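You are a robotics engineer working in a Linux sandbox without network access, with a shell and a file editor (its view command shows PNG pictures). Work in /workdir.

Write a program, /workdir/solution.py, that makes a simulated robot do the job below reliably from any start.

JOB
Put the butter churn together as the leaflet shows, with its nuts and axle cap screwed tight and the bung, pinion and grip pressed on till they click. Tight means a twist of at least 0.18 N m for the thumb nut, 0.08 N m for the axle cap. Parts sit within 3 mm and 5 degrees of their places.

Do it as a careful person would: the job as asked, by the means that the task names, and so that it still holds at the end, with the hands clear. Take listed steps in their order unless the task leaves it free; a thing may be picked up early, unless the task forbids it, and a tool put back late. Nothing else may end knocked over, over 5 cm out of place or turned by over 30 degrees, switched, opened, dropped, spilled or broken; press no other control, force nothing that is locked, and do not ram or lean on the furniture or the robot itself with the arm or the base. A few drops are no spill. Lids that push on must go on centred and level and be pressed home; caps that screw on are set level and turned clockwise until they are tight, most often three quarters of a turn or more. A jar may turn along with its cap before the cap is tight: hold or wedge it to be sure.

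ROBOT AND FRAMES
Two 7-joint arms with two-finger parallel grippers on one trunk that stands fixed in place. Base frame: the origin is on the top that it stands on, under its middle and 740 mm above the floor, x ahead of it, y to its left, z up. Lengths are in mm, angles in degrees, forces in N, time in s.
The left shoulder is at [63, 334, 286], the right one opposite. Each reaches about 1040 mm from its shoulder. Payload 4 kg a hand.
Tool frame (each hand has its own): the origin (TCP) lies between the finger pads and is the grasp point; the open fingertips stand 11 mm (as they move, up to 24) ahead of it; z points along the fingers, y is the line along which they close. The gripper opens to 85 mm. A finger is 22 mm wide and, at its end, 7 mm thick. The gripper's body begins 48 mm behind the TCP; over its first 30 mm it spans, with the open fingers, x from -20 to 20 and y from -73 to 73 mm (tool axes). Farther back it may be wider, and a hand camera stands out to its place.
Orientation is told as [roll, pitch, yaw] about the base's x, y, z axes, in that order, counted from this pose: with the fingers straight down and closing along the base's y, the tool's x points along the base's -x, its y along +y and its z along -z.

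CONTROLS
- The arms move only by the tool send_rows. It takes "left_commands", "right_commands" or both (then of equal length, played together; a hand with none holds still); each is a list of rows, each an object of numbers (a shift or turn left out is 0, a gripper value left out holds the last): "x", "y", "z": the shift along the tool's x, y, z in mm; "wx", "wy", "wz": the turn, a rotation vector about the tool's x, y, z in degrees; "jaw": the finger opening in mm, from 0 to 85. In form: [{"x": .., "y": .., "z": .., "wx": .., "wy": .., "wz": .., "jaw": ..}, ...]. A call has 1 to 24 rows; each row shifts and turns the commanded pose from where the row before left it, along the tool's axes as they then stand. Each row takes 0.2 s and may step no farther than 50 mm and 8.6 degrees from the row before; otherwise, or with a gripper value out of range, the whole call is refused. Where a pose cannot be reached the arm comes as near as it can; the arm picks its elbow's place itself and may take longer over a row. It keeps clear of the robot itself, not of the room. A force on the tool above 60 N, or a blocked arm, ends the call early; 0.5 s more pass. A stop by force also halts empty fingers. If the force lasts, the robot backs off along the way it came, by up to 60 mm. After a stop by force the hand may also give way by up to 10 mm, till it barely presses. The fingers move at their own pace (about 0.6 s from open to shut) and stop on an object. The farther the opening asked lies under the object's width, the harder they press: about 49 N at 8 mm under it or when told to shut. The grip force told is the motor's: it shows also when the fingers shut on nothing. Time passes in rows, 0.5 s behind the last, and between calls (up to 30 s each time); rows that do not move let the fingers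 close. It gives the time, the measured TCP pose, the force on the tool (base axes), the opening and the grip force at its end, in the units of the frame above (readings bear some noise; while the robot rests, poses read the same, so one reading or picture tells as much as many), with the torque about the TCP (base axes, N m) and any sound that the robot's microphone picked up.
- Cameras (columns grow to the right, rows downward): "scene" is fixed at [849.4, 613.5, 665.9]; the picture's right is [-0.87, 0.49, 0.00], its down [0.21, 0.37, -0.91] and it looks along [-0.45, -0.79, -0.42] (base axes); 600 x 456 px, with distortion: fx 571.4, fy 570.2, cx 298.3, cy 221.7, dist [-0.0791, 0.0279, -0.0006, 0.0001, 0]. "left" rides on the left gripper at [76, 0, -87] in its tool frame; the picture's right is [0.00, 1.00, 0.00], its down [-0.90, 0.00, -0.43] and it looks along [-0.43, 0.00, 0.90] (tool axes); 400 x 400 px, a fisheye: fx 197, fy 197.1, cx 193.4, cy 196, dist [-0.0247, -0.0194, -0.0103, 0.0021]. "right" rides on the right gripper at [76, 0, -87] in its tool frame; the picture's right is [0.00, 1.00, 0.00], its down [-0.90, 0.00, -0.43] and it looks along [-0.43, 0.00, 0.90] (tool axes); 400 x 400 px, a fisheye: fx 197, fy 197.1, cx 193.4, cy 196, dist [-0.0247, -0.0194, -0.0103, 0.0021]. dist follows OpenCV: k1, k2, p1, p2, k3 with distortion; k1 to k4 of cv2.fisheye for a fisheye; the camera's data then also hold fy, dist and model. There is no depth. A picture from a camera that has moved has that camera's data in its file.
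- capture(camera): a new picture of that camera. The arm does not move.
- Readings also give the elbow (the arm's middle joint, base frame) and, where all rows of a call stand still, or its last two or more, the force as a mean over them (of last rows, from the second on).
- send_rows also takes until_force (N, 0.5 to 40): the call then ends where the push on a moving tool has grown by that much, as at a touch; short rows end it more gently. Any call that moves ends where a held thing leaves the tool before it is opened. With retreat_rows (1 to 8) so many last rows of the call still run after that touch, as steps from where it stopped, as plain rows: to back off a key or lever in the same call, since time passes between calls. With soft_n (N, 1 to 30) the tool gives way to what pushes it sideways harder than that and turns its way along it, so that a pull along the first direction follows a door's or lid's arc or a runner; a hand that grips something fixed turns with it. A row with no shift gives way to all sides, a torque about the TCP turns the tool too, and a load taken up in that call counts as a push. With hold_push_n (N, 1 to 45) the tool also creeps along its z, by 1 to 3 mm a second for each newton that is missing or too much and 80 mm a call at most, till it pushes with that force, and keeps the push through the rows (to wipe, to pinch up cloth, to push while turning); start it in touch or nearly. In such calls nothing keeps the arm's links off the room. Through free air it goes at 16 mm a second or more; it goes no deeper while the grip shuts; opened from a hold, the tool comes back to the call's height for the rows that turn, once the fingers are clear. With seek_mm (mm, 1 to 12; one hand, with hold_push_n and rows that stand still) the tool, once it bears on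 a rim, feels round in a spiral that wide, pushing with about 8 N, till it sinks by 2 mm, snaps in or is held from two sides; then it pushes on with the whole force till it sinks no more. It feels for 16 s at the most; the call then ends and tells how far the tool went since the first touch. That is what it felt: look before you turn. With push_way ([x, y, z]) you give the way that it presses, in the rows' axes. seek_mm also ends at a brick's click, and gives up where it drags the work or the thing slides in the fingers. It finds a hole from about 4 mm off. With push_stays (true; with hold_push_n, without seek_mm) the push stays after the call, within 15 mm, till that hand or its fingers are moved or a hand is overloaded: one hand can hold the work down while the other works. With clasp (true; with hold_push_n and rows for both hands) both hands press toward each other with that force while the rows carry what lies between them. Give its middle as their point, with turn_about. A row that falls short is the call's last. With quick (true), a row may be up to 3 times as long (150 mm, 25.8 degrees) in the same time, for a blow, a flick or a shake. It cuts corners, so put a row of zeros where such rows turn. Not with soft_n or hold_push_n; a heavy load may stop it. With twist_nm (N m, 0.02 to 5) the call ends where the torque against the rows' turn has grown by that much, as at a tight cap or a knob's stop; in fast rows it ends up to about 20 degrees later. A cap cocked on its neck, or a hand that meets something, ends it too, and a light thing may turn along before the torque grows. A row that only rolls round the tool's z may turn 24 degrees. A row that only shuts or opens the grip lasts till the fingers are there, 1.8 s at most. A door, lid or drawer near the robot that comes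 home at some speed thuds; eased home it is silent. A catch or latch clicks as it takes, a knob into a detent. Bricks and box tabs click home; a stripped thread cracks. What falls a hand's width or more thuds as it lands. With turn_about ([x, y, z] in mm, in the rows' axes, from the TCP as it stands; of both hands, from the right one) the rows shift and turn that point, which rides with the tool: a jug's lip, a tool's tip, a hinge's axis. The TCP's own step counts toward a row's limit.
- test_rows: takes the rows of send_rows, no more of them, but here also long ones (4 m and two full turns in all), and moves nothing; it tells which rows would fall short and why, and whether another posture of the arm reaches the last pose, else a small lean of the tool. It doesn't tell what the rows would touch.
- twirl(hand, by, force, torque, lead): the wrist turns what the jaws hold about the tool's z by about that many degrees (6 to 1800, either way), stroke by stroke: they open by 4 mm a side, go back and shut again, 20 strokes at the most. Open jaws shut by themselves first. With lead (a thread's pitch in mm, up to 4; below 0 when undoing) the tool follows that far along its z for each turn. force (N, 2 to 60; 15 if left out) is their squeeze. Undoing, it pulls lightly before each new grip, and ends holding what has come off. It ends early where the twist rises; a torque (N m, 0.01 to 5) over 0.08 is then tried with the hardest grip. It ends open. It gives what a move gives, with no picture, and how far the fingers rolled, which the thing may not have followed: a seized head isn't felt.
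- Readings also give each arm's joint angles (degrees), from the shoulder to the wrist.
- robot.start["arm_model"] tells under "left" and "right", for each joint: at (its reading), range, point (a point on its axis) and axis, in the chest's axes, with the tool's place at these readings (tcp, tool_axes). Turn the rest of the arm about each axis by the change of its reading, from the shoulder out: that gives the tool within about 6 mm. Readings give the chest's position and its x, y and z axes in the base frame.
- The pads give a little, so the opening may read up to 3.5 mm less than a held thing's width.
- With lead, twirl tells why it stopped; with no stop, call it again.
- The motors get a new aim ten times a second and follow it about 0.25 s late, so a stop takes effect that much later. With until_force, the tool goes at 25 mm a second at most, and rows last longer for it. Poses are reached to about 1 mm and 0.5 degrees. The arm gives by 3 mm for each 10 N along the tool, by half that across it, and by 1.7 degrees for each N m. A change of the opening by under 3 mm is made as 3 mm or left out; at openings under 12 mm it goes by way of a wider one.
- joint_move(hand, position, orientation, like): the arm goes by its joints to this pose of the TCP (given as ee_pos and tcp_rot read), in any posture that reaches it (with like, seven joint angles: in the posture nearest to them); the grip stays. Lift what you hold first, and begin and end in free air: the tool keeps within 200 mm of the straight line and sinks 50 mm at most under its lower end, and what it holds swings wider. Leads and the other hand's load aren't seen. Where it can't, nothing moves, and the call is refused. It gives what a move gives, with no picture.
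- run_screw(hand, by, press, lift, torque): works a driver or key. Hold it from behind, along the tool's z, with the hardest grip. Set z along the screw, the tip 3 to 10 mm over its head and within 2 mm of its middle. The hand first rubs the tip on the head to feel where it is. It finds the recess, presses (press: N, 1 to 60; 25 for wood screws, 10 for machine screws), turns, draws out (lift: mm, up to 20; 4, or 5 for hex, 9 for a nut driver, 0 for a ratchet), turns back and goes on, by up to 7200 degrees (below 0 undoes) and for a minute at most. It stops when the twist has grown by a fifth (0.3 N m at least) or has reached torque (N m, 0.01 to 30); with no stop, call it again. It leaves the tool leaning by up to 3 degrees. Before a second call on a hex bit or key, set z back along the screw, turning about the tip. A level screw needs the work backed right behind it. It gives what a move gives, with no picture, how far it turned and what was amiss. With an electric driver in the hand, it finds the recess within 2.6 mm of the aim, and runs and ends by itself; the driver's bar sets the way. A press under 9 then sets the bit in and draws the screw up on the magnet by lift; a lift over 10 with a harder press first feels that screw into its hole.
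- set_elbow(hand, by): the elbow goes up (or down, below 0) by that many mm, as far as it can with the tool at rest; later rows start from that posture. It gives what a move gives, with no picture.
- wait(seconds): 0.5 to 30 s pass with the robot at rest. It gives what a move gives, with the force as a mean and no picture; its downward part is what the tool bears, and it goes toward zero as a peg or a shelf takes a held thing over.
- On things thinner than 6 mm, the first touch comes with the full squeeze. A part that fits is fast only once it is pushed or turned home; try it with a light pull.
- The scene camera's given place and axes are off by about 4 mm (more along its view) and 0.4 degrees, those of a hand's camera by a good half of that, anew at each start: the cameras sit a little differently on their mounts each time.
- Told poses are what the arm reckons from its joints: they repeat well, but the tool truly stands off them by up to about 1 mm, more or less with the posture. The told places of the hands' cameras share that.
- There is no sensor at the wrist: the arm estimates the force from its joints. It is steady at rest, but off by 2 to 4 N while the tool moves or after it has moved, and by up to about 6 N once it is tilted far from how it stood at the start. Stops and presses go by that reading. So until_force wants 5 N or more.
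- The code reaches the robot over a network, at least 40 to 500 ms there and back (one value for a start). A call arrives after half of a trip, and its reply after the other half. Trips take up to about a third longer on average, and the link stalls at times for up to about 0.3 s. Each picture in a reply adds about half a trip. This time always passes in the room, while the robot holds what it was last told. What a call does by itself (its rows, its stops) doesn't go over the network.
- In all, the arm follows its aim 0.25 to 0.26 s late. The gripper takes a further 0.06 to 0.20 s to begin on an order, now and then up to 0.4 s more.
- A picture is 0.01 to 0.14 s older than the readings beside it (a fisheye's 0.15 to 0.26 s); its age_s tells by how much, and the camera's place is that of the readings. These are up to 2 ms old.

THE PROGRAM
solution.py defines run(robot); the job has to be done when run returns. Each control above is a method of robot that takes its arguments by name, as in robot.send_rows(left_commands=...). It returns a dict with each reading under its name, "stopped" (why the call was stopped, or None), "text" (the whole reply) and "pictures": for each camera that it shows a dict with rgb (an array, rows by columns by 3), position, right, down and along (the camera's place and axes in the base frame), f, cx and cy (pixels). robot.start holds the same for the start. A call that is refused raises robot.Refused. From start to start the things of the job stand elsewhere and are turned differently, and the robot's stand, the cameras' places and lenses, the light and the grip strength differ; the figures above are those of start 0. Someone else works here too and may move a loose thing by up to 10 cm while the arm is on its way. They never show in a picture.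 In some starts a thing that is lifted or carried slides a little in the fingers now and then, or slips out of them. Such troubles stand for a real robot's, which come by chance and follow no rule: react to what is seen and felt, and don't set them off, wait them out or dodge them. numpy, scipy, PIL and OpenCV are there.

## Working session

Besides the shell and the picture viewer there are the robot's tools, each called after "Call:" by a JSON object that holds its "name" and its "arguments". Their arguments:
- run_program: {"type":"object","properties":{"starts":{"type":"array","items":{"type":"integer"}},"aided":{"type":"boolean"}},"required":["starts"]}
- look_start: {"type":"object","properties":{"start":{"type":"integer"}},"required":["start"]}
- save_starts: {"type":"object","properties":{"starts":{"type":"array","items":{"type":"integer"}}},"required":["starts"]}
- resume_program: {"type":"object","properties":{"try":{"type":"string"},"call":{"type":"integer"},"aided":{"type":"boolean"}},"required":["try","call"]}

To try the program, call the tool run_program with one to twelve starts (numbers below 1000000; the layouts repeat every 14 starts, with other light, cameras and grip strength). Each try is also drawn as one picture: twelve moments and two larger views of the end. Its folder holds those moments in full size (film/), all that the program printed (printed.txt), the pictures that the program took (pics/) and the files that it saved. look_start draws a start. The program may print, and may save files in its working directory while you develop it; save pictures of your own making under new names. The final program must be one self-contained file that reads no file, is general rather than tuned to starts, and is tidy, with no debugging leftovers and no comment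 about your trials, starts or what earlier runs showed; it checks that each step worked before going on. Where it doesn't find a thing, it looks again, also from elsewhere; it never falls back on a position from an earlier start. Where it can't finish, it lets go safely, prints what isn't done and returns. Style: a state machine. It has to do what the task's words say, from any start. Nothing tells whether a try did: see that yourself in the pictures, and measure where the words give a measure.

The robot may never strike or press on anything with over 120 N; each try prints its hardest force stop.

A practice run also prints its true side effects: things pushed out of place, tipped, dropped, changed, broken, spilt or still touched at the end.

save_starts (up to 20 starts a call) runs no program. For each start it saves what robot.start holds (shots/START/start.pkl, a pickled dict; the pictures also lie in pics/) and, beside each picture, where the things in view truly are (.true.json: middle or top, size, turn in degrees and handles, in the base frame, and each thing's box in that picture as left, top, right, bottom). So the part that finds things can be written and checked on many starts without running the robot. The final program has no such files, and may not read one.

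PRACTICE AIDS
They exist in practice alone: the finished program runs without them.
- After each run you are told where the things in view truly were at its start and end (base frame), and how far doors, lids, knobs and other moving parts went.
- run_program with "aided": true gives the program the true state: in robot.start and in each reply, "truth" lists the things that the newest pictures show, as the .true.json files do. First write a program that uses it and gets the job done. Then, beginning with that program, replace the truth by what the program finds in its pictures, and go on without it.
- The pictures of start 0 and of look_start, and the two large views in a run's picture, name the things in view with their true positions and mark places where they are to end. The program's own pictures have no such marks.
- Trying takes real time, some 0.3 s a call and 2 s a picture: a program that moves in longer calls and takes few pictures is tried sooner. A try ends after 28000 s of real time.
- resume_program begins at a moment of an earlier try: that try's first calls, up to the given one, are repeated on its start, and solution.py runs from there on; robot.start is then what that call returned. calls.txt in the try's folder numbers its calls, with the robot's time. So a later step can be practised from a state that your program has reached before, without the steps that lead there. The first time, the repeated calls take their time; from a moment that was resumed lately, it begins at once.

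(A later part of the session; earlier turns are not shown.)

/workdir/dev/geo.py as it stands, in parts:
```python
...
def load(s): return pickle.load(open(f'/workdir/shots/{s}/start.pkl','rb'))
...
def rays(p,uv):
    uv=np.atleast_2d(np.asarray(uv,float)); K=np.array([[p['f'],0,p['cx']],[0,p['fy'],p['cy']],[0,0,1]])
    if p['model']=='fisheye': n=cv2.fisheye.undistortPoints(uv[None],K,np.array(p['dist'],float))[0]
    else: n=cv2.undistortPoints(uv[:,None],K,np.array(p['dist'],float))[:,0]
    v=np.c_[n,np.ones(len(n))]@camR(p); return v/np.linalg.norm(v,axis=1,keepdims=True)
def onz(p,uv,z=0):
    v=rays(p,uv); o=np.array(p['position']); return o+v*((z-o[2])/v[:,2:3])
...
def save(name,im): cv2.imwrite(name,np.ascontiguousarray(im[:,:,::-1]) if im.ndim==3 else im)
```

View /workdir/pics/leaf0.png

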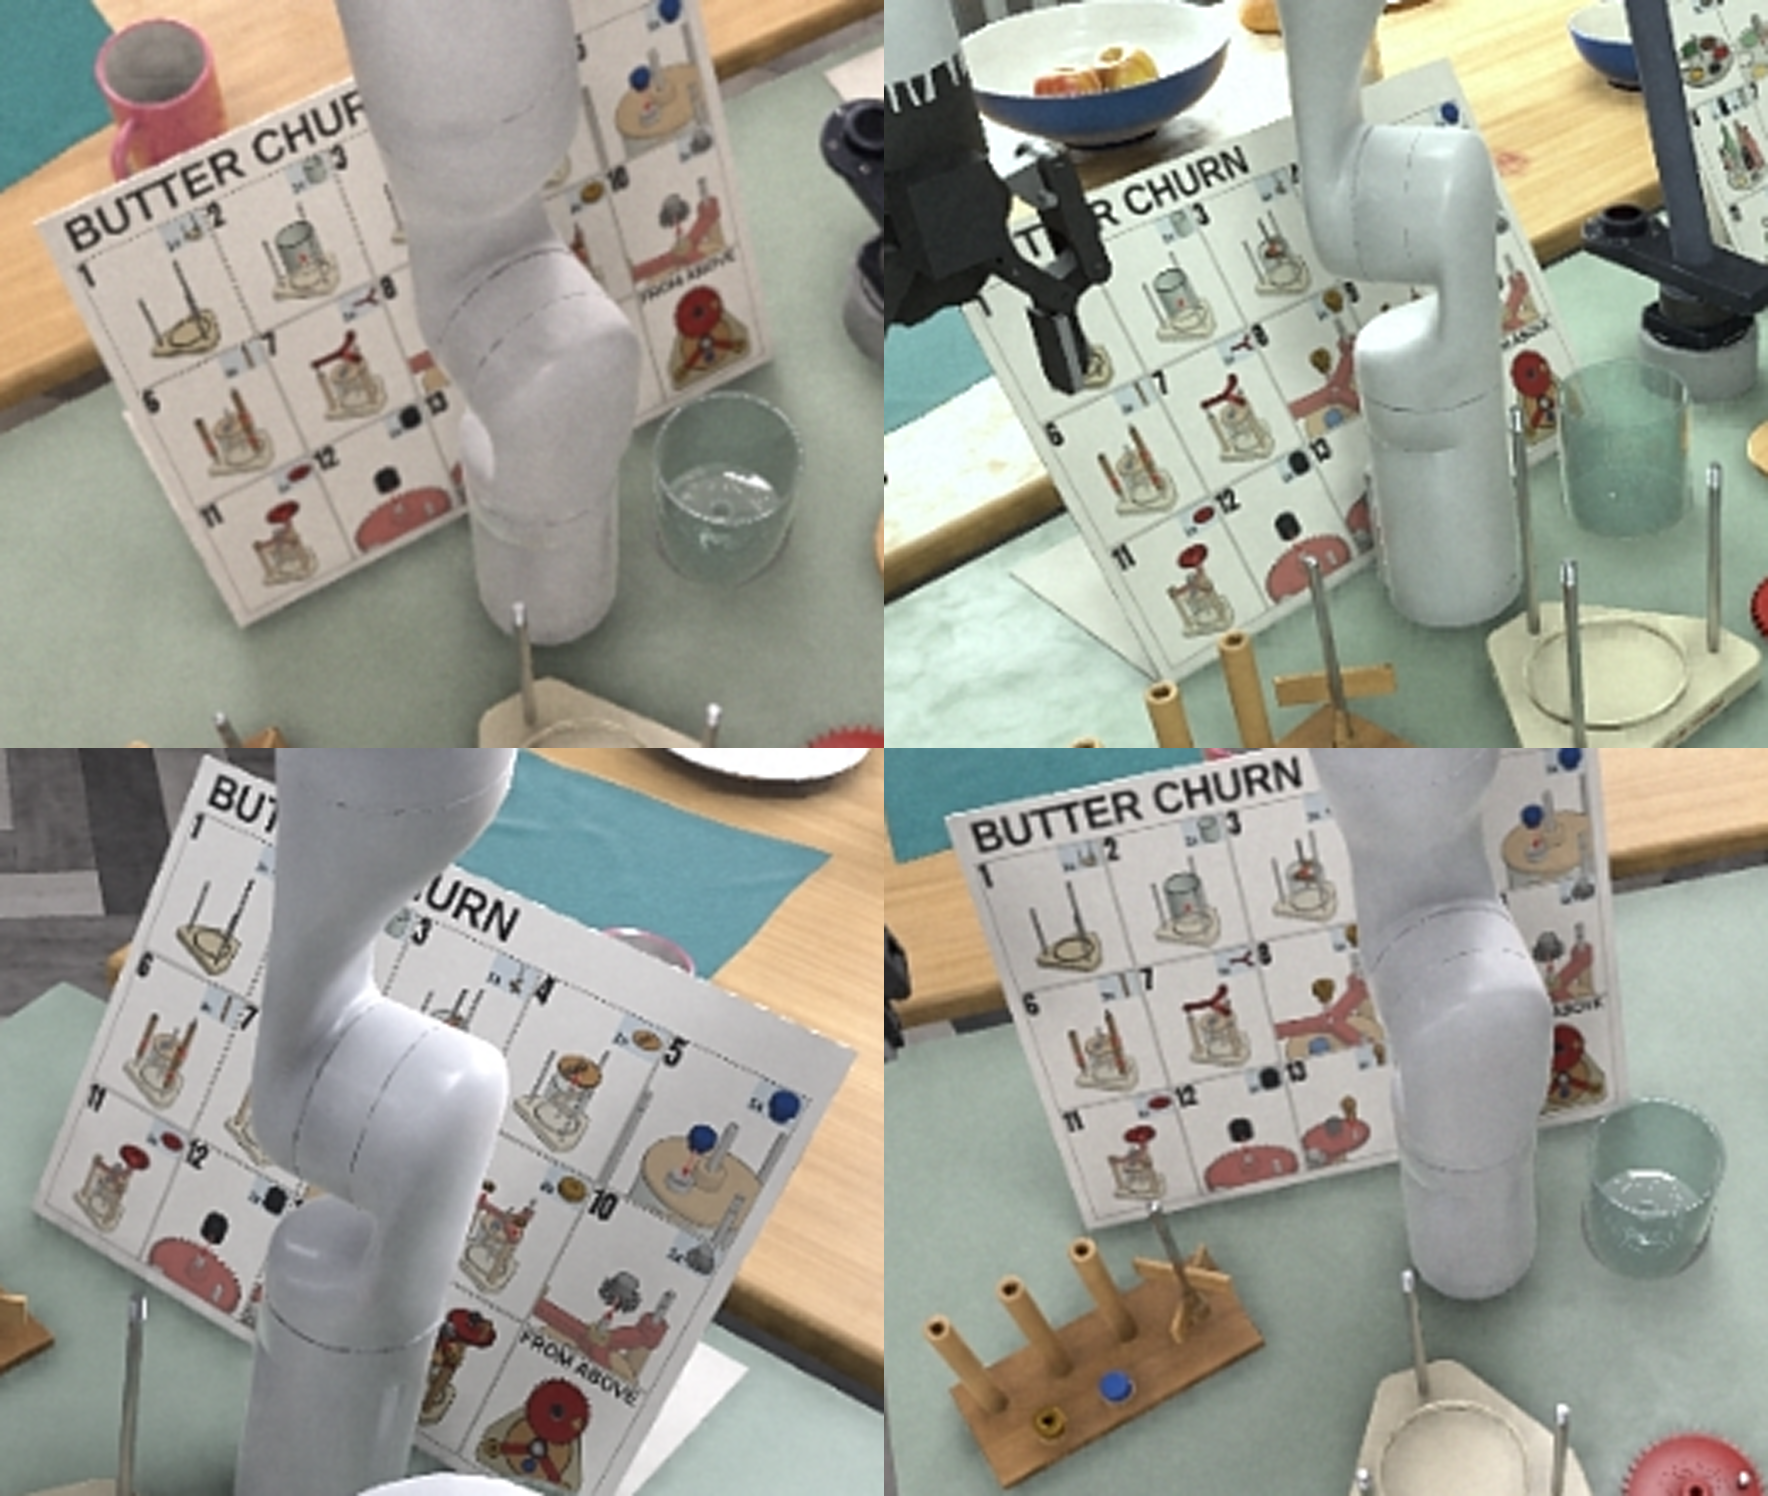

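```bash
cd /workdir/dev; cat > kin.py <<'E'
import numpy as np
from scipy.spatial.transform import Rotation as Rot
R0=np.diag([-1.,1,-1])
def rot_of(rpy): return Rot.from_euler('xyz',rpy,degrees=True).as_matrix()@R0
def rpy_of(R): return Rot.from_matrix(R@R0.T).as_euler('xyz',degrees=True)
def axrot(a,t):
    x,y,z=a;c=np.cos(t);s=np.sin(t);C=1-c
    return np.array([[c+x*x*C,x*y*C-z*s,x*z*C+y*s],[y*x*C+z*s,c+y*y*C,y*z*C-x*s],[z*x*C-y*s,z*y*C+x*s,c+z*z*C]])
class Kin:
    def __init__(s,start,hand):
        m=start['arm_model'][hand]; A=np.array(start['chest axes']).T; o=np.array(start['chest position'])
        s.q0=np.array(m['at']); s.lim=np.array(m['range']); s.pt=np.array(m['point'])@A.T+o; s.ax=np.array(m['axis'])@A.T
        s.ax/=np.linalg.norm(s.ax,axis=1,keepdims=True)
        s.tcp=A@np.array(m['tcp'])+o; s.R=A@np.array(m['tool_axes']).T
    def fk(s,q):
        R=np.eye(3);t=np.zeros(3);P=[];A=[]
        for i in range(7):
            P.append(R@s.pt[i]+t);A.append(R@s.ax[i])
            Ri=axrot(s.ax[i],np.radians(q[i]-s.q0[i])); t=t+R@(s.pt[i]-Ri@s.pt[i]); R=R@Ri
        return R@s.tcp+t,R@s.R,np.array(P),np.array(A)
    def ik(s,p,R,q,it=100,margin=2):
        q=np.array(q,float); lo=s.lim[:,0]+margin; hi=s.lim[:,1]-margin
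        for _ in range(it):
            pp,RR,P,A=s.fk(q)
            e=np.r_[p-pp,300*Rot.from_matrix(R@RR.T).as_rotvec()]
            if np.linalg.norm(e)<0.05: break
            J=np.vstack([np.cross(A,pp-P).T,300*A.T])
            for k in range(3):
                d=J.T@np.linalg.solve(J@J.T+100*np.eye(6),e)
                b=((q<=lo+1e-6)&(d<0))|((q>=hi-1e-6)&(d>0))
                if not b.any(): break
                J[:,b]=0
            d=np.degrees(d); d*=min(1,15/max(abs(d).max(),1e-9)); q=np.clip(q+d,lo,hi)
        return q,np.linalg.norm(e)
E
python3 - <<'E'
from geo import *; from kin import *
d=load(0); K=Kin(d,'right'); L=Kin(d,'left')
np.set_printoptions(precision=1,suppress=True,linewidth=200)
p,R,P,A=K.fk(np.zeros(7)); print(p,P,A,R,sep='\n')
p,R,P,A=L.fk(np.zeros(7)); print(p,P,A,R,sep='\n')
for z in [10,50,100,130,160,180,200,230,260,300,350]:
    out=[]
    for r in range(60,300,10):
        q,e=K.ik(np.array([60+r,-330,z]),rot_of([0,0,0]),[0,0,0,120,0,60,-90],margin=1)
        if e<0.5: print(z,r,q); break
for z in [10,100,150,200,250,300]:
    for r in range(760,500,-5):
        q,e=L.ik(np.array([60,330-r,z]),rot_of([0,0,0]),[90,50,0,60,0,60,90],margin=1)
        if e<0.5: print(z,r,q); break
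for s in range(14):
    d=load(s); print(s,d['right_joint angles'],d['left_joint angles'],d['right_tcp_rot'])
E
```

```text
[  59.8 -328.6 1330.4]
[[  59.8 -329.9  157.5]
 [  59.8 -335.3  285.8]
 [  59.8 -341.7  496.2]
 [  59.8 -335.3  706.6]
 [  59.8 -328.9  914.9]
 [  59.8 -328.8 1020.9]
 [  59.8 -328.6 1188.3]]
[[ 0.  0.  1.]
 [ 0.  1.  0.]
 [-0.  0. -1.]
 [ 0.  1.  0.]
 [-0.  0. -1.]
 [ 0.  1.  0.]
 [ 0.  0. -1.]]
[[-1. -0. -0.]
 [ 0. -1. -0.]
 [-0. -0.  1.]]
[  60.   328.8 1330.4]
[[  60.   330.1  157.5]
 [  60.   335.5  285.8]
 [  59.9  341.8  496.2]
 [  59.9  335.5  706.6]
 [  59.9  329.1  915. ]
 [  60.   328.9 1020.9]
 [  60.   328.8 1188.3]]
[[ 0.  0. -1.]
 [ 0.  1.  0.]
 [-0.  0.  1.]
 [ 0.  1. -0.]
 [-0.  0.  1.]
 [ 0.  1.  0.]
 [ 0. -0.  1.]]
[[-1. -0.  0.]
 [ 0. -1. -0.]
 [ 0. -0.  1.]]
10 250 [   0.6   34.2    1.2  143.4  -15.6    2.5 -164. ]
50 240 [   3.7   24.8    5.2  143.7  -10.8   11.8 -168.4]
100 220 [   7.6   12.5    9.3  143.6   -4.9   24.2 -174. ]
130 210 [  22.9    5.4   25.4  142.6   -4.3   32.6 -174. ]
160 160 [ -41.1   -7.5  -35.2  144.    -6.4   42.3 -169.1]
180 140 [ -13.7  -13.4  -10.   144.    -3.    49.3 -174. ]
200 100 [ -50.6  -28.4  -24.7  144.   -12.9   62.8 -145.5]
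230 60 [ -16.7  -35.2   -4.7  141.7   -2.8   73.4 -166.3]
260 60 [ -17.3  -36.6   -4.4  136.3   -2.6   80.2 -165.7]
300 60 [ -18.1  -37.4   -4.1  129.2   -2.5   88.2 -165.1]
350 60 [ -18.9  -37.1   -3.8  120.    -2.3   97.1 -164.5]
10 730 [90.  81.9  1.  12.7 -1.  85.4 90.2]
100 725 [90.  79.   3.4  3.  -3.3 98.  90.2]
150 710 [90.  70.9  0.9 12.4 -0.9 96.6 90.2]
200 700 [ 89.9  70.8   1.1   3.4  -1.1 105.8  90.2]
250 680 [ 89.9  64.3   0.9   8.9  -0.9 106.9  90.2]
300 660 [ 89.9  62.6   1.9   3.   -1.8 114.4  90.2]
0 [0.4, 16.0, 36.7, 95.6, -10.0, 71.7, -141.6] [37.3, 51.1, -15.8, 27.5, 12.6, 102.2, 135.4] [0.0, 0.0, 0.0]
1 [-34.9, 22.0, 9.3, 83.9, -3.6, 74.5, -135.5] [50.4, 37.1, 10.0, 50.2, -6.0, 93.0, 137.3] [0.0, 0.0, 0.0]
2 [-13.8, 20.7, 27.7, 84.2, -9.7, 77.5, -138.0] [31.3, 40.7, -7.9, 48.4, 5.2, 91.1, 142.9] [0.0, 0.0, 0.0]
3 [0.5, 8.3, 33.2, 98.5, -4.7, 74.6, -146.2] [27.9, 41.3, -16.1, 48.1, 10.6, 91.7, 140.1] [0.0, 0.0, 0.0]
4 [-6.0, 18.4, 37.3, 79.2, -10.9, 86.0, -137.3] [53.2, 27.7, 3.7, 79.3, -1.8, 73.1, 130.6] [-0.1, 0.1, 0.1]
5 [-0.1, 7.2, 32.5, 94.2, -3.9, 79.8, -146.9] [32.9, 45.8, -15.0, 37.7, 10.8, 97.5, 137.8] [0.0, 0.0, 0.0]
6 [-84.8, 4.5, 5.6, 92.9, -0.5, 82.5, -89.5] [32.7, 45.6, -14.8, 32.2, 10.8, 103.0, 139.2] [-0.1, 0.0, 0.0]
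7 [-1.4, 6.5, 31.8, 93.2, -3.5, 81.3, -146.5] [48.6, 20.1, 3.6, 73.4, -1.2, 86.6, 134.9] [0.0, 0.0, -0.1]
8 [-56.4, 5.0, 17.7, 93.9, -1.5, 81.3, -105.9] [34.6, 45.3, -7.9, 32.3, 5.7, 102.7, 141.0] [0.0, 0.0, -0.1]
9 [3.1, 8.0, 33.8, 90.3, -4.6, 83.0, -149.0] [38.1, 43.3, 3.4, 45.7, -2.3, 91.0, 144.3] [0.1, -0.1, 0.0]
10 [-83.6, 4.5, 6.9, 92.6, -0.5, 82.8, -89.4] [35.3, 46.9, -11.1, 40.6, 8.1, 92.9, 137.5] [0.0, 0.0, 0.0]
11 [22.0, 14.0, 54.3, 92.7, -11.6, 79.1, -146.3] [52.5, 25.2, 3.4, 66.9, -1.4, 87.9, 130.6] [0.0, -0.1, -0.1]
12 [-31.7, 22.4, 12.2, 83.2, -4.8, 74.9, -135.7] [31.1, 42.7, -12.1, 46.7, 8.1, 91.4, 140.1] [0.0, 0.0, 0.0]
13 [-14.8, 14.2, 26.1, 93.3, -6.2, 74.1, -137.9] [33.7, 44.0, -7.8, 34.3, 5.4, 102.0, 141.7] [-0.1, 0.2, 0.1]
```

```bash
cd /workdir/dev; python3 - <<'E'
from geo import *; from kin import *
np.set_printoptions(precision=1,suppress=True,linewidth=200)
p=load(6)['pictures']['scene']
v=rays(p,[[131,63]])[0]; o=np.array(p['position'])
for z in [200,230,260,290]: print(o+v*(z-o[2])/v[2])
p=load(8)['pictures']['scene']
print(onz(p,[[143,240]]))
v=rays(p,[[227,57]])[0]; o=np.array(p['position'])
for z in [200,230,260,290]: print(o+v*(z-o[2])/v[2])
d=load(6); K=Kin(d,'right')
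q=np.array(d['right_joint angles']); print(rpy_of(K.fk(q)[1])); q[6]+=10; print(rpy_of(K.fk(q)[1]))
K=Kin(d,'left')
q=np.array(d['left_joint angles']); print(rpy_of(K.fk(q)[1])); q[6]+=10; print(rpy_of(K.fk(q)[1]))
ims=[]
for s in [2,12,13]:
    ims.append(load(s)['pictures']['scene']['rgb'])
save('../pics/a.png',np.hstack(ims))
E
```

```text
[-214.4 -530.   200. ]
[-188.9 -530.7  230. ]
[-163.4 -531.3  260. ]
[-137.9 -532.   290. ]
[[  -6.6 -521.2    0. ]]
[-270.2    0.7  200. ]
[-207.9  -53.1  230. ]
[-145.6 -106.9  260. ]
[ -83.3 -160.7  290. ]
[-0.1 -0.1  0.1]
[-0.1 -0.  10.1]
[0.  0.  0.1]
[ 0.   0.  -9.9]
```

View /workdir/pics/a.png

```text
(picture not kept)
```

```bash
cd /workdir; cat > dev/lib0.py <<'E'
import numpy as np, time
from scipy.spatial.transform import Rotation as Rot
np.set_printoptions(precision=1,suppress=True,linewidth=200)
R0=np.diag([-1.,1,-1])
def rot_of(rpy): return Rot.from_euler('xyz',rpy,degrees=True).as_matrix()@R0
def rpy_of(R): return Rot.from_matrix(R@R0.T).as_euler('xyz',degrees=True)
def ori(yaw,lean=0,roll=0):
    return rot_of([0,0,yaw])@Rot.from_euler('y',lean,degrees=True).as_matrix()@Rot.from_euler('x',roll,degrees=True).as_matrix()
class H:
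    def __init__(s,robot): s.r=robot; s.last=robot.start; s.yaw={h:robot.start[h+'_tcp_rot'][2] for h in ('left','right')}; s.lean={'left':0,'right':0}
    def pose(s,h): return np.array(s.last[h+'_ee_pos']),rot_of(s.last[h+'_tcp_rot'])
    def show(s,h,tag=''):
        l=s.last; print(tag,'t',l['time'],l[h+'_ee_pos'],l[h+'_tcp_rot'],'q',l[h+'_joint angles'],'F',l[h+'_ft_force'],'T',l[h+'_wrist_torque'],'w',l[h+'_grip_width'],l[h+'_grasp_force'],l['stopped'])
    def rows(s,h,poses,jaw=None):
        p,R=s.pose(h); out=[]
        for p1,R1 in poses:
            d=R.T@(p1-p); w=np.degrees(Rot.from_matrix(R.T@R1).as_rotvec())
            r=dict(zip(('x','y','z','wx','wy','wz'),map(float,np.r_[d,w])))
            if jaw is not None: r['jaw']=jaw
            out.append(r); p,R=p1,R1
        return out
    def send(s,h,rows,**k):
        for i in range(0,len(rows),24):
            s.last=s.r.send_rows(**{h+'_commands':rows[i:i+24]},**k)
            if s.last['stopped']: break
        return s.last
    def go(s,h,p1,yaw=None,lean=None,jaw=None,step=35,**k):
        p,R=s.pose(h); p1=np.array(p1,float); y0=s.yaw[h]; l0=s.lean[h]
        yaw=y0 if yaw is None else yaw; lean=l0 if lean is None else lean
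        n=int(max(1,np.ceil(np.linalg.norm(p1-p)/step),np.ceil(np.hypot(yaw-y0,lean-l0)/7.5)))
        poses=[(p+(p1-p)*t,ori(y0+(yaw-y0)*t,l0+(lean-l0)*t)) for t in np.arange(1,n+1)/n]
        s.yaw[h]=yaw; s.lean[h]=lean
        s.send(h,s.rows(h,poses,jaw),**k); s.show(h,'go %s %s %s ->'%(p1,yaw,lean)); return s.last
    def pic(s,c): s.last=s.r.capture(camera=c); return s.last['pictures'][c]
def things(rep):
    out={}
    for t in rep['truth']: out.setdefault(t['name'],[]).append(t)
    return out
E
cat dev/lib0.py > solution.py; cat >> solution.py <<'E'
def run(robot):
    a=H(robot)
    print(robot.start['truth'] if 'truth' in robot.start else None)
    r=a.go('right',[400,-500,330],150)
    print(r['text']); print(r.keys(), r['pictures'].keys())
    a.pic('right'); print(a.last['text'])
    a.go('right',[300,-400,300],165); a.pic('right')
    a.go('right',[230,-390,240],165); a.pic('right')
    a.go('right',[300,-240,260],195); a.pic('right')
    a.go('right',[295,-230,90],195); a.pic('right')
    a.go('right',[380,-350,90],180); a.pic('right')
    a.go('right',[400,-420,60],180); a.pic('right')
    a.go('right',[316,-607,90],150); a.pic('right')
    a.go('right',[316,-607,220],150)
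    a.go('right',[140,-640,200],150); a.pic('right')
    a.go('right',[140,-640,260],150)
    a.go('right',[0,-540,230],150,-25); a.pic('right')
    a.go('right',[-20,-500,200],150,-25); a.pic('right')
    a.go('right',[140,-640,300],150,0)
    a.go('left',[300,-100,300],-90); a.pic('left')
    a.go('left',[174,-90,80],-135); a.pic('left')
    a.go('left',[174,-90,200],-135)
    a.go('left',[113,-200,170],-180); a.pic('left')
    a.pic('scene')
E
```

```text
(no output)
```

Call:
{"name": "run_program", "arguments": {"starts": [0], "aided": true}}

```text
start 0: the program crashed; ended at 5 s after 2 calls; force stops 0; side effects: none; picture: runs/003_start0/film.png
truly, at the start (base frame, mm): churn base middle [220.0, -387.0, 96.0], turned 91.0 degrees; churn jar middle [113.0, -218.0, 48.0], turned 88.0 degrees; paddle dasher middle [140.0, -553.0, 85.0], turned 114.0 degrees; churn lid middle [174.0, -90.0, 13.0], turned 79.0 degrees; pillar middle [69.0, -693.0, 70.0], turned 69.0 degrees; pillar middle [88.0, -644.0, 70.0], turned 69.0 degrees; pillar middle [107.0, -596.0, 70.0], turned 69.0 degrees; gear bridge middle [316.0, -607.0, 10.0], turned 108.0 degrees; bearing bush middle [118.0, -684.0, 20.0], turned 69.0 degrees; gear wheel middle [295.0, -230.0, 12.0], turned 90.0 degrees; filler bung middle [137.0, -636.0, 20.0], turned 69.0 degrees; thumb nut middle [431.0, -421.0, 7.0], turned 75.0 degrees; thumb nut middle [379.0, -415.0, 7.0], turned 68.0 degrees; pinion middle [366.0, -334.0, 12.0], turned 91.0 degrees; axle cap middle [430.0, -352.0, 10.0], turned 119.0 degrees; crank grip middle [323.0, -146.0, 20.0], turned 58.0 degrees
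truly, at the end (base frame, mm): churn base middle [220.0, -387.0, 96.0], turned 91.0 degrees; churn jar middle [113.0, -218.0, 48.0], turned 88.0 degrees; paddle dasher middle [140.0, -553.0, 85.0], turned 114.0 degrees; churn lid middle [174.0, -90.0, 13.0], turned 79.0 degrees; pillar middle [69.0, -693.0, 70.0], turned 69.0 degrees; pillar middle [88.0, -644.0, 70.0], turned 69.0 degrees; pillar middle [107.0, -596.0, 70.0], turned 69.0 degrees; gear bridge middle [316.0, -607.0, 10.0], turned 108.0 degrees; bearing bush middle [118.0, -684.0, 20.0], turned 69.0 degrees; gear wheel middle [295.0, -230.0, 12.0], turned 90.0 degrees; filler bung middle [137.0, -636.0, 20.0], turned 69.0 degrees; thumb nut middle [431.0, -421.0, 7.0], turned 75.0 degrees; thumb nut middle [379.0, -415.0, 7.0], turned 68.0 degrees; pinion middle [366.0, -334.0, 12.0], turned 91.0 degrees; axle cap middle [430.0, -352.0, 10.0], turned 119.0 degrees; crank grip middle [323.0, -146.0, 20.0], turned 58.0 degrees
0.0, 14.0]}, {'name': 'pinion', 'centre': [366.0, -334.0, 12.0], 'size': [34.0, 34.0, 23.0], 'yaw': 91.0, 'tilt': 0, 'foot_top_z': [0.0, 23.0]}, {'name': 'axle cap', 'centre': [430.0, -352.0, 10.0], 'size': [24.0, 24.0, 19.0], 'yaw': 119.0, 'tilt': 0, 'foot_top_z': [0.0, 19.0]}, {'name': 'crank grip', 'centre': [323.0, -146.0, 20.0], 'size': [20.0, 20.0, 40.0], 'yaw': 58.0, 'tilt': 0, 'foot_top_z': [0.0, 40.0]}]
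go [ 400. -500.  330.] 150 0 -> t 4.6 [400.7, -499.5, 330.3] [0.1, 0.2, 150.2] q [-14.6, 9.6, 14.4, 91.8, -2.3, 78.8, -0.5] F [-0.2, 1.4, 0.1] T [-0.15, -0.1, 0.06] w 85.3 0.0 None
time: 4.6
left_ee_pos: [537.6, -82.9, 310.0]
left_tcp_rot: [0.1, -0.1, 0.0]
left_ft_force: [0.1, 0.0, 0.0]
left_wrist_torque: [0.0, 0.01, 0.01]
left_grip_width: 85.3
left_grasp_force: 0.1
left_joint angles: [37.3, 51.1, -15.8, 27.4, 12.6, 102.2, 135.4]
left_elbow: [323.1, 136.9, 551.2]
right_ee_pos: [400.7, -499.5, 330.3]
right_tcp_rot: [0.1, 0.2, 150.2]
right_ft_force: [-0.2, 1.4, 0.1]
right_wrist_torque: [-0.15, -0.1, 0.06]
right_grip_width: 85.3
right_grasp_force: 0.0
right_joint angles: [-14.6, 9.6, 14.4, 91.8, -2.3, 78.8, -0.5]
right_elbow: [127.9, -354.0, 699.9]
right joints allow a turn about the tool's z of: [180.0, -180.0]
chest position: [-0.1, 0.1, 285.8]
chest axes: [[1.0, 0.0, 0.0], [0.0, 1.0, 0.0], [0.0, 0.0, 1.0]]
dict_keys(['stopped', 'text', 'time', 'left_ee_pos', 'left_tcp_rot', 'left_ft_force', 'left_wrist_torque', 'left_grip_width', 'left_grasp_force', 'left_joint angles', 'left_elbow', 'right_ee_pos', 'right_tcp_rot', 'right_ft_force', 'right_wrist_torque', 'right_grip_width', 'right_grasp_force', 'right_joint angles', 'right_elbow', "right joints allow a turn about the tool's z of", 'chest position', 'chest axes', 'truth', 'pictures']) dict_keys([])
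taken
Traceback (most recent call last):
  File "solution.py", line 45, in run
    a.go('right',[300,-400,300],165); a.pic('right')
    ~~~~^^^^^^^^^^^^^^^^^^^^^^^^^^^^
  File "solution.py", line 28, in go
    p,R=s.pose(h); p1=np.array(p1,float); y0=s.yaw[h]; l0=s.lean[h]
        ~~~~~~^^^
  File "solution.py", line 11, in pose
    def pose(s,h): return np.array(s.last[h+'_ee_pos']),rot_of(s.last[h+'_tcp_rot'])
                                   ~~~~~~^^^^^^^^^^^^^
KeyError: 'right_ee_pos'
```

```bash
cd /workdir; sed -i "s/def pic(s,c): s.last=s.r.capture(camera=c); return s.last\['pictures'\]\[c\]/def pic(s,c): s.cap=s.r.capture(camera=c); return s.cap['pictures'][c]/" dev/lib0.py solution.py; sed -i "/print(robot.start\['truth'\]/d; /print(r\['text'\])/d; s/; print(a.last\['text'\])/; print(a.cap.keys())/" solution.py
```

```text
(no output)
```

Call:
{"name": "run_program", "arguments": {"starts": [0], "aided": true}}

```text
start 0: the program ran to its end; ended at 37 s after 33 calls; force stops 0; side effects: none; picture: runs/004_start0/film.png
truly, at the start (base frame, mm): churn base middle [220.0, -387.0, 96.0], turned 91.0 degrees; churn jar middle [113.0, -218.0, 48.0], turned 88.0 degrees; paddle dasher middle [140.0, -553.0, 85.0], turned 114.0 degrees; churn lid middle [174.0, -90.0, 13.0], turned 79.0 degrees; pillar middle [69.0, -693.0, 70.0], turned 69.0 degrees; pillar middle [88.0, -644.0, 70.0], turned 69.0 degrees; pillar middle [107.0, -596.0, 70.0], turned 69.0 degrees; gear bridge middle [316.0, -607.0, 10.0], turned 108.0 degrees; bearing bush middle [118.0, -684.0, 20.0], turned 69.0 degrees; gear wheel middle [295.0, -230.0, 12.0], turned 90.0 degrees; filler bung middle [137.0, -636.0, 20.0], turned 69.0 degrees; thumb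 nut middle [431.0, -421.0, 7.0], turned 75.0 degrees; thumb nut middle [379.0, -415.0, 7.0], turned 68.0 degrees; pinion middle [366.0, -334.0, 12.0], turned 91.0 degrees; axle cap middle [430.0, -352.0, 10.0], turned 119.0 degrees; crank grip middle [323.0, -146.0, 20.0], turned 58.0 degrees
truly, at the end (base frame, mm): churn base middle [220.0, -387.0, 96.0], turned 91.0 degrees; churn jar middle [113.0, -218.0, 48.0], turned 88.0 degrees; paddle dasher middle [140.0, -553.0, 85.0], turned 114.0 degrees; churn lid middle [174.0, -90.0, 13.0], turned 79.0 degrees; pillar middle [69.0, -693.0, 70.0], turned 69.0 degrees; pillar middle [88.0, -644.0, 70.0], turned 69.0 degrees; pillar middle [107.0, -596.0, 70.0], turned 69.0 degrees; gear bridge middle [316.0, -607.0, 10.0], turned 108.0 degrees; bearing bush middle [118.0, -684.0, 20.0], turned 69.0 degrees; gear wheel middle [295.0, -230.0, 12.0], turned 90.0 degrees; filler bung middle [137.0, -636.0, 20.0], turned 69.0 degrees; thumb nut middle [431.0, -421.0, 7.0], turned 75.0 degrees; thumb nut middle [379.0, -415.0, 7.0], turned 68.0 degrees; pinion middle [366.0, -334.0, 12.0], turned 91.0 degrees; axle cap middle [430.0, -352.0, 10.0], turned 119.0 degrees; crank grip middle [323.0, -146.0, 20.0], turned 58.0 degrees
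3.2, 18.4, -11.4, 138.0, 8.4, 24.3, -16.5] F [-0.3, 1.0, -0.1] T [0.07, -0.08, 0.14] w 85.3 0.1 None
go [ 380. -350.   90.] 180 0 -> t 13.0 [380.2, -350.6, 90.9] [-0.1, 0.1, 179.9] q [-9.4, 23.3, -6.9, 127.1, 5.2, 29.7, -1.5] F [-1.0, 0.7, -0.1] T [0.07, -0.23, 0.21] w 85.3 0.1 None
go [ 400. -420.   60.] 180 0 -> t 14.2 [399.7, -419.9, 59.5] [-0.2, 0.2, 179.9] q [-19.9, 30.3, -6.3, 123.3, 6.7, 26.6, 8.5] F [-1.5, 2.0, -0.5] T [-0.09, -0.27, 0.2] w 85.3 0.1 None
go [ 316. -607.   90.] 150 0 -> t 16.9 [316.3, -606.3, 92.2] [0.1, 0.2, 150.3] q [-47.2, 27.6, 0.2, 117.3, 0.0, 34.9, 17.7] F [1.6, 2.1, 0.0] T [-0.18, 0.2, 0.11] w 85.3 0.1 None
go [ 316. -607.  220.] 150 0 -> t 19.1 [316.8, -607.2, 218.7] [0.2, -0.2, 149.8] q [-46.5, 15.1, 1.0, 106.3, -0.1, 58.7, 17.2] F [0.5, 1.1, -0.6] T [0.02, 0.13, 0.16] w 85.3 0.0 None
go [ 140. -640.  200.] 150 0 -> t 21.7 [140.1, -640.4, 200.4] [0.1, 0.0, 149.9] q [-66.6, 9.4, 10.5, 118.1, -2.0, 52.5, 48.0] F [0.8, 1.0, -0.6] T [-0.27, 0.18, 0.04] w 85.3 0.1 None
go [ 140. -640.  260.] 150 0 -> t 22.8 [139.7, -639.0, 261.0] [0.3, 0.1, 149.9] q [-65.6, 4.4, 10.9, 111.1, -0.8, 64.4, 46.7] F [1.0, 1.0, -0.6] T [0.0, 0.18, 0.16] w 85.3 0.1 None
go [   0. -540.  230.] 150 -25 -> t 24.4 [-0.1, -540.0, 229.8] [-0.4, -25.0, 150.2] q [-66.0, 4.5, 14.6, 123.9, 19.0, 69.5, 41.3] F [1.1, 1.2, 0.7] T [-0.03, -0.05, 0.29] w 85.3 0.0 None
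go [ -20. -500.  200.] 150 -25 -> t 25.8 [-19.8, -500.3, 200.2] [-0.3, -25.0, 150.2] q [-67.1, 2.4, 15.9, 133.5, 21.7, 61.8, 39.9] F [-0.1, -0.2, -0.3] T [0.25, 0.05, 0.1] w 85.3 0.1 None
go [ 140. -640.  300.] 150 0 -> t 28.7 [139.5, -640.4, 300.0] [0.4, -0.1, 150.0] q [-62.2, 2.4, 14.0, 105.5, -0.2, 71.9, 46.2] F [0.1, 0.3, -0.5] T [0.11, 0.13, 0.19] w 85.3 0.1 None
go [ 300. -100.  300.] -90 0 -> t 31.8 [299.9, -100.1, 300.5] [0.2, 0.1, -90.2] q [25.7, 45.2, -77.3, 72.7, 44.1, 93.5, 175.5] F [-1.4, -0.4, 1.5] T [-0.11, -0.21, -0.21] w 85.3 0.1 None
go [174. -90.  80.] -135 0 -> t 34.1 [173.4, -91.6, 79.7] [-0.2, -0.2, -134.7] q [33.4, 80.8, -97.0, 104.7, 79.1, 94.2, 175.6] F [-3.0, -0.6, 0.5] T [0.4, -0.57, -0.14] w 85.3 0.0 None
go [174. -90. 200.] -135 0 -> t 35.6 [173.6, -89.2, 201.0] [0.3, -0.2, -135.1] q [36.7, 76.8, -114.6, 96.9, 73.1, 111.9, 175.3] F [-1.4, -0.5, 0.5] T [0.25, -0.14, -0.05] w 85.3 0.1 None
go [ 113. -200.  170.] -180 0 -> t 36.4 [169.6, -94.3, 198.5] [0.2, -0.1, -136.9] q [39.9, 81.0, -119.2, 96.3, 76.6, 117.4, 175.1] F [-1.2, -0.6, 0.6] T [0.35, -0.23, -0.07] w 85.3 0.1 None
```

```bash
cd /workdir; ls runs/004_start0 runs/004_start0/pics | head -60; head -20 runs/004_start0/printed.txt | cut -c1-220; cat > dev/mont.py <<'E'
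import sys,glob,cv2,numpy as np
def mont(files,out,cols=3,scale=1.5,crop=None,label=True):
    ims=[]
    for f in files:
        im=cv2.imread(f) if isinstance(f,str) else f
        if crop: im=im[crop[1]:crop[3],crop[0]:crop[2]]
        im=cv2.resize(im,None,fx=scale,fy=scale,interpolation=cv2.INTER_CUBIC)
        if label and isinstance(f,str): cv2.putText(im,f.split('/')[-1][:-4],(3,14),0,0.5,(0,255,255),1)
        ims.append(im)
    h=max(i.shape[0] for i in ims); w=max(i.shape[1] for i in ims)
    ims=[cv2.copyMakeBorder(i,0,h-i.shape[0],0,w-i.shape[1],0) for i in ims]
    while len(ims)%cols: ims.append(np.zeros_like(ims[0]))
    cv2.imwrite(out,np.vstack([np.hstack(ims[i:i+cols]) for i in range(0,len(ims),cols)]))
if __name__=='__main__':
    run=sys.argv[1]; ids=sys.argv[2].split(','); cols=int(sys.argv[3]); sc=float(sys.argv[4]); crop=list(map(int,sys.argv[5].split(','))) if len(sys.argv)>5 else None
    d=glob.glob(f'/workdir/runs/{run}*')[0]
    fs=[]
    for i in ids:
        a,b=(i.split('-')+[i])[:2]
        for k in range(int(a),int(b)+1): fs+=sorted(glob.glob(f'{d}/pics/{k:03d}_*.png'))
    mont(fs,'/workdir/pics/m.png',cols,sc,crop)
E
python3 dev/mont.py 004 1-19 3 1.5 0,0,400,300
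```

```text
runs/004_start0:
calls.txt
film
film.png
pics
printed.txt
solution.py

runs/004_start0/pics:
000_left.json
000_left.png
000_right.json
000_right.png
000_scene.json
000_scene.png
002_right.json
002_right.png
005_right.json
005_right.png
007_right.json
007_right.png
009_right.json
009_right.png
011_right.json
011_right.png
014_right.json
014_right.png
016_right.json
016_right.png
018_right.json
018_right.png
022_right.json
022_right.png
026_right.json
026_right.png
028_right.json
028_right.png
032_left.json
032_left.png
034_left.json
034_left.png
037_left.json
037_left.png
038_scene.json
038_scene.png
go [ 400. -500.  330.] 150 0 -> t 4.5 [400.7, -499.9, 330.2] [0.1, 0.2, 150.0] q [-14.6, 9.6, 14.5, 91.8, -2.3, 78.7, -0.6] F [0.1, 1.3, 0.3] T [-0.09, -0.03, 0.05] w 85.3 0.0 None
dict_keys(['stopped', 'text', 'taken', 'truth', 'pictures'])
go [ 300. -400.  300.] 165 0 -> t 6.3 [299.2, -399.3, 300.2] [0.0, -0.1, 165.0] q [-8.2, -7.2, 7.2, 114.5, 0.9, 72.7, 0.1] F [0.8, 0.7, -1.2] T [0.08, 0.08, 0.07] w 85.3 0.1 None
go [ 230. -390.  240.] 165 0 -> t 7.6 [230.1, -390.1, 240.4] [-0.1, 0.0, 164.9] q [-9.4, -13.9, 8.1, 131.2, 2.1, 62.6, 1.2] F [0.1, 0.1, -0.6] T [0.19, -0.1, 0.27] w 85.3 0.0 None
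go [ 300. -240.  260.] 195 0 -> t 9.4 [299.8, -239.7, 260.3] [0.0, -0.1, -164.8] q [7.0, -3.4, -12.5, 118.9, -0.8, 64.5, -3.9] F [0.6, 0.6, -1.0] T [0.21, -0.02, 0.02] w 85.3 0.1 None
go [ 295. -230.   90.] 195 0 -> t 11.1 [295.2, -230.4, 89.2] [-0.1, -0.1, -164.9] q [13.2, 18.4, -11.4, 138.0, 8.4, 24.3, -16.5] F [-0.3, 1.0, -0.1] T [0.07, -0.08, 0.14] w 85.3 0.1 None
go [ 380. -350.   90.] 180 0 -> t 13.0 [380.2, -350.6, 90.9] [-0.1, 0.1, 179.9] q [-9.4, 23.3, -6.9, 127.1, 5.2, 29.7, -1.5] F [-1.0, 0.7, -0.1] T [0.07, -0.23, 0.21] w 85.3 0.1 None
go [ 400. -420.   60.] 180 0 -> t 14.2 [399.7, -419.9, 59.5] [-0.2, 0.2, 179.9] q [-19.9, 30.3, -6.3, 123.3, 6.7, 26.6, 8.5] F [-1.5, 2.0, -0.5] T [-0.09, -0.27, 0.2] w 85.3 0.1 None
go [ 316. -607.   90.] 150 0 -> t 16.9 [316.3, -606.3, 92.2] [0.1, 0.2, 150.3] q [-47.2, 27.6, 0.2, 117.3, 0.0, 34.9, 17.7] F [1.6, 2.1, 0.0] T [-0.18, 0.2, 0.11] w 85.3 0.1 None
go [ 316. -607.  220.] 150 0 -> t 19.1 [316.8, -607.2, 218.7] [0.2, -0.2, 149.8] q [-46.5, 15.1, 1.0, 106.3, -0.1, 58.7, 17.2] F [0.5, 1.1, -0.6] T [0.02, 0.13, 0.16] w 85.3 0.0 None
go [ 140. -640.  200.] 150 0 -> t 21.7 [140.1, -640.4, 200.4] [0.1, 0.0, 149.9] q [-66.6, 9.4, 10.5, 118.1, -2.0, 52.5, 48.0] F [0.8, 1.0, -0.6] T [-0.27, 0.18, 0.04] w 85.3 0.1 None
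go [ 140. -640.  260.] 150 0 -> t 22.8 [139.7, -639.0, 261.0] [0.3, 0.1, 149.9] q [-65.6, 4.4, 10.9, 111.1, -0.8, 64.4, 46.7] F [1.0, 1.0, -0.6] T [0.0, 0.18, 0.16] w 85.3 0.1 None
go [   0. -540.  230.] 150 -25 -> t 24.4 [-0.1, -540.0, 229.8] [-0.4, -25.0, 150.2] q [-66.0, 4.5, 14.6, 123.9, 19.0, 69.5, 41.3] F [1.1, 1.2, 0.7] T [-0.03, -0.05, 0.29] w 85.3 0.0 None
go [ -20. -500.  200.] 150 -25 -> t 25.8 [-19.8, -500.3, 200.2] [-0.3, -25.0, 150.2] q [-67.1, 2.4, 15.9, 133.5, 21.7, 61.8, 39.9] F [-0.1, -0.2, -0.3] T [0.25, 0.05, 0.1] w 85.3 0.1 None
go [ 140. -640.  300.] 150 0 -> t 28.7 [139.5, -640.4, 300.0] [0.4, -0.1, 150.0] q [-62.2, 2.4, 14.0, 105.5, -0.2, 71.9, 46.2] F [0.1, 0.3, -0.5] T [0.11, 0.13, 0.19] w 85.3 0.1 None
go [ 300. -100.  300.] -90 0 -> t 31.8 [299.9, -100.1, 300.5] [0.2, 0.1, -90.2] q [25.7, 45.2, -77.3, 72.7, 44.1, 93.5, 175.5] F [-1.4, -0.4, 1.5] T [-0.11, -0.21, -0.21] w 85.3 0.1 None
go [174. -90.  80.] -135 0 -> t 34.1 [173.4, -91.6, 79.7] [-0.2, -0.2, -134.7] q [33.4, 80.8, -97.0, 104.7, 79.1, 94.2, 175.6] F [-3.0, -0.6, 0.5] T [0.4, -0.57, -0.14] w 85.3 0.0 None
go [174. -90. 200.] -135 0 -> t 35.6 [173.6, -89.2, 201.0] [0.3, -0.2, -135.1] q [36.7, 76.8, -114.6, 96.9, 73.1, 111.9, 175.3] F [-1.4, -0.5, 0.5] T [0.25, -0.14, -0.05] w 85.3 0.1 None
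go [ 113. -200.  170.] -180 0 -> t 36.4 [169.6, -94.3, 198.5] [0.2, -0.1, -136.9] q [39.9, 81.0, -119.2, 96.3, 76.6, 117.4, 175.1] F [-1.2, -0.6, 0.6] T [0.35, -0.23, -0.07] w 85.3 0.1 None
```

View /workdir/pics/m.png

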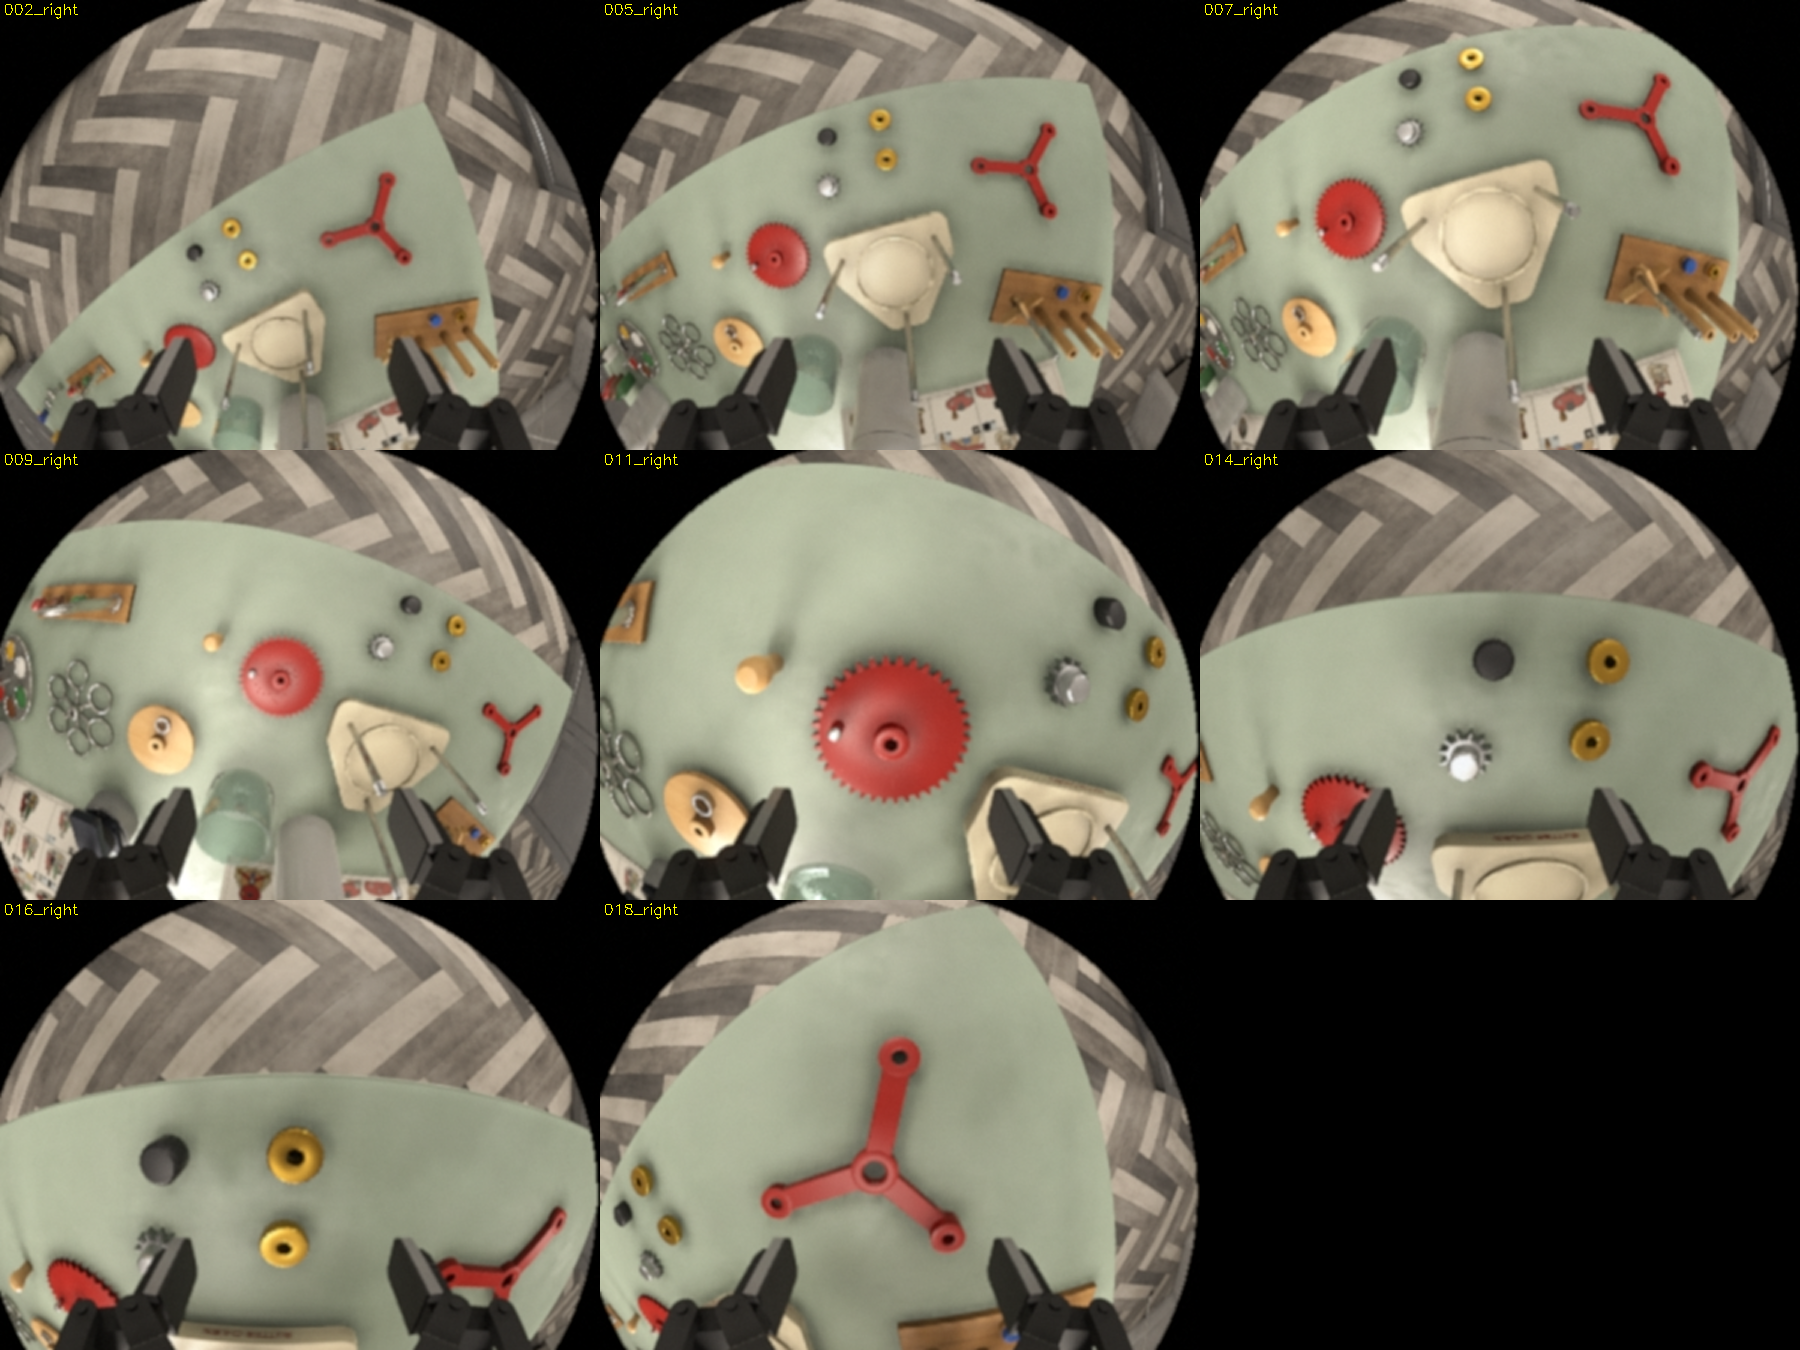

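```bash
cd /workdir; python3 dev/mont.py 004 22-37 3 1.5
```

```text
(no output)
```

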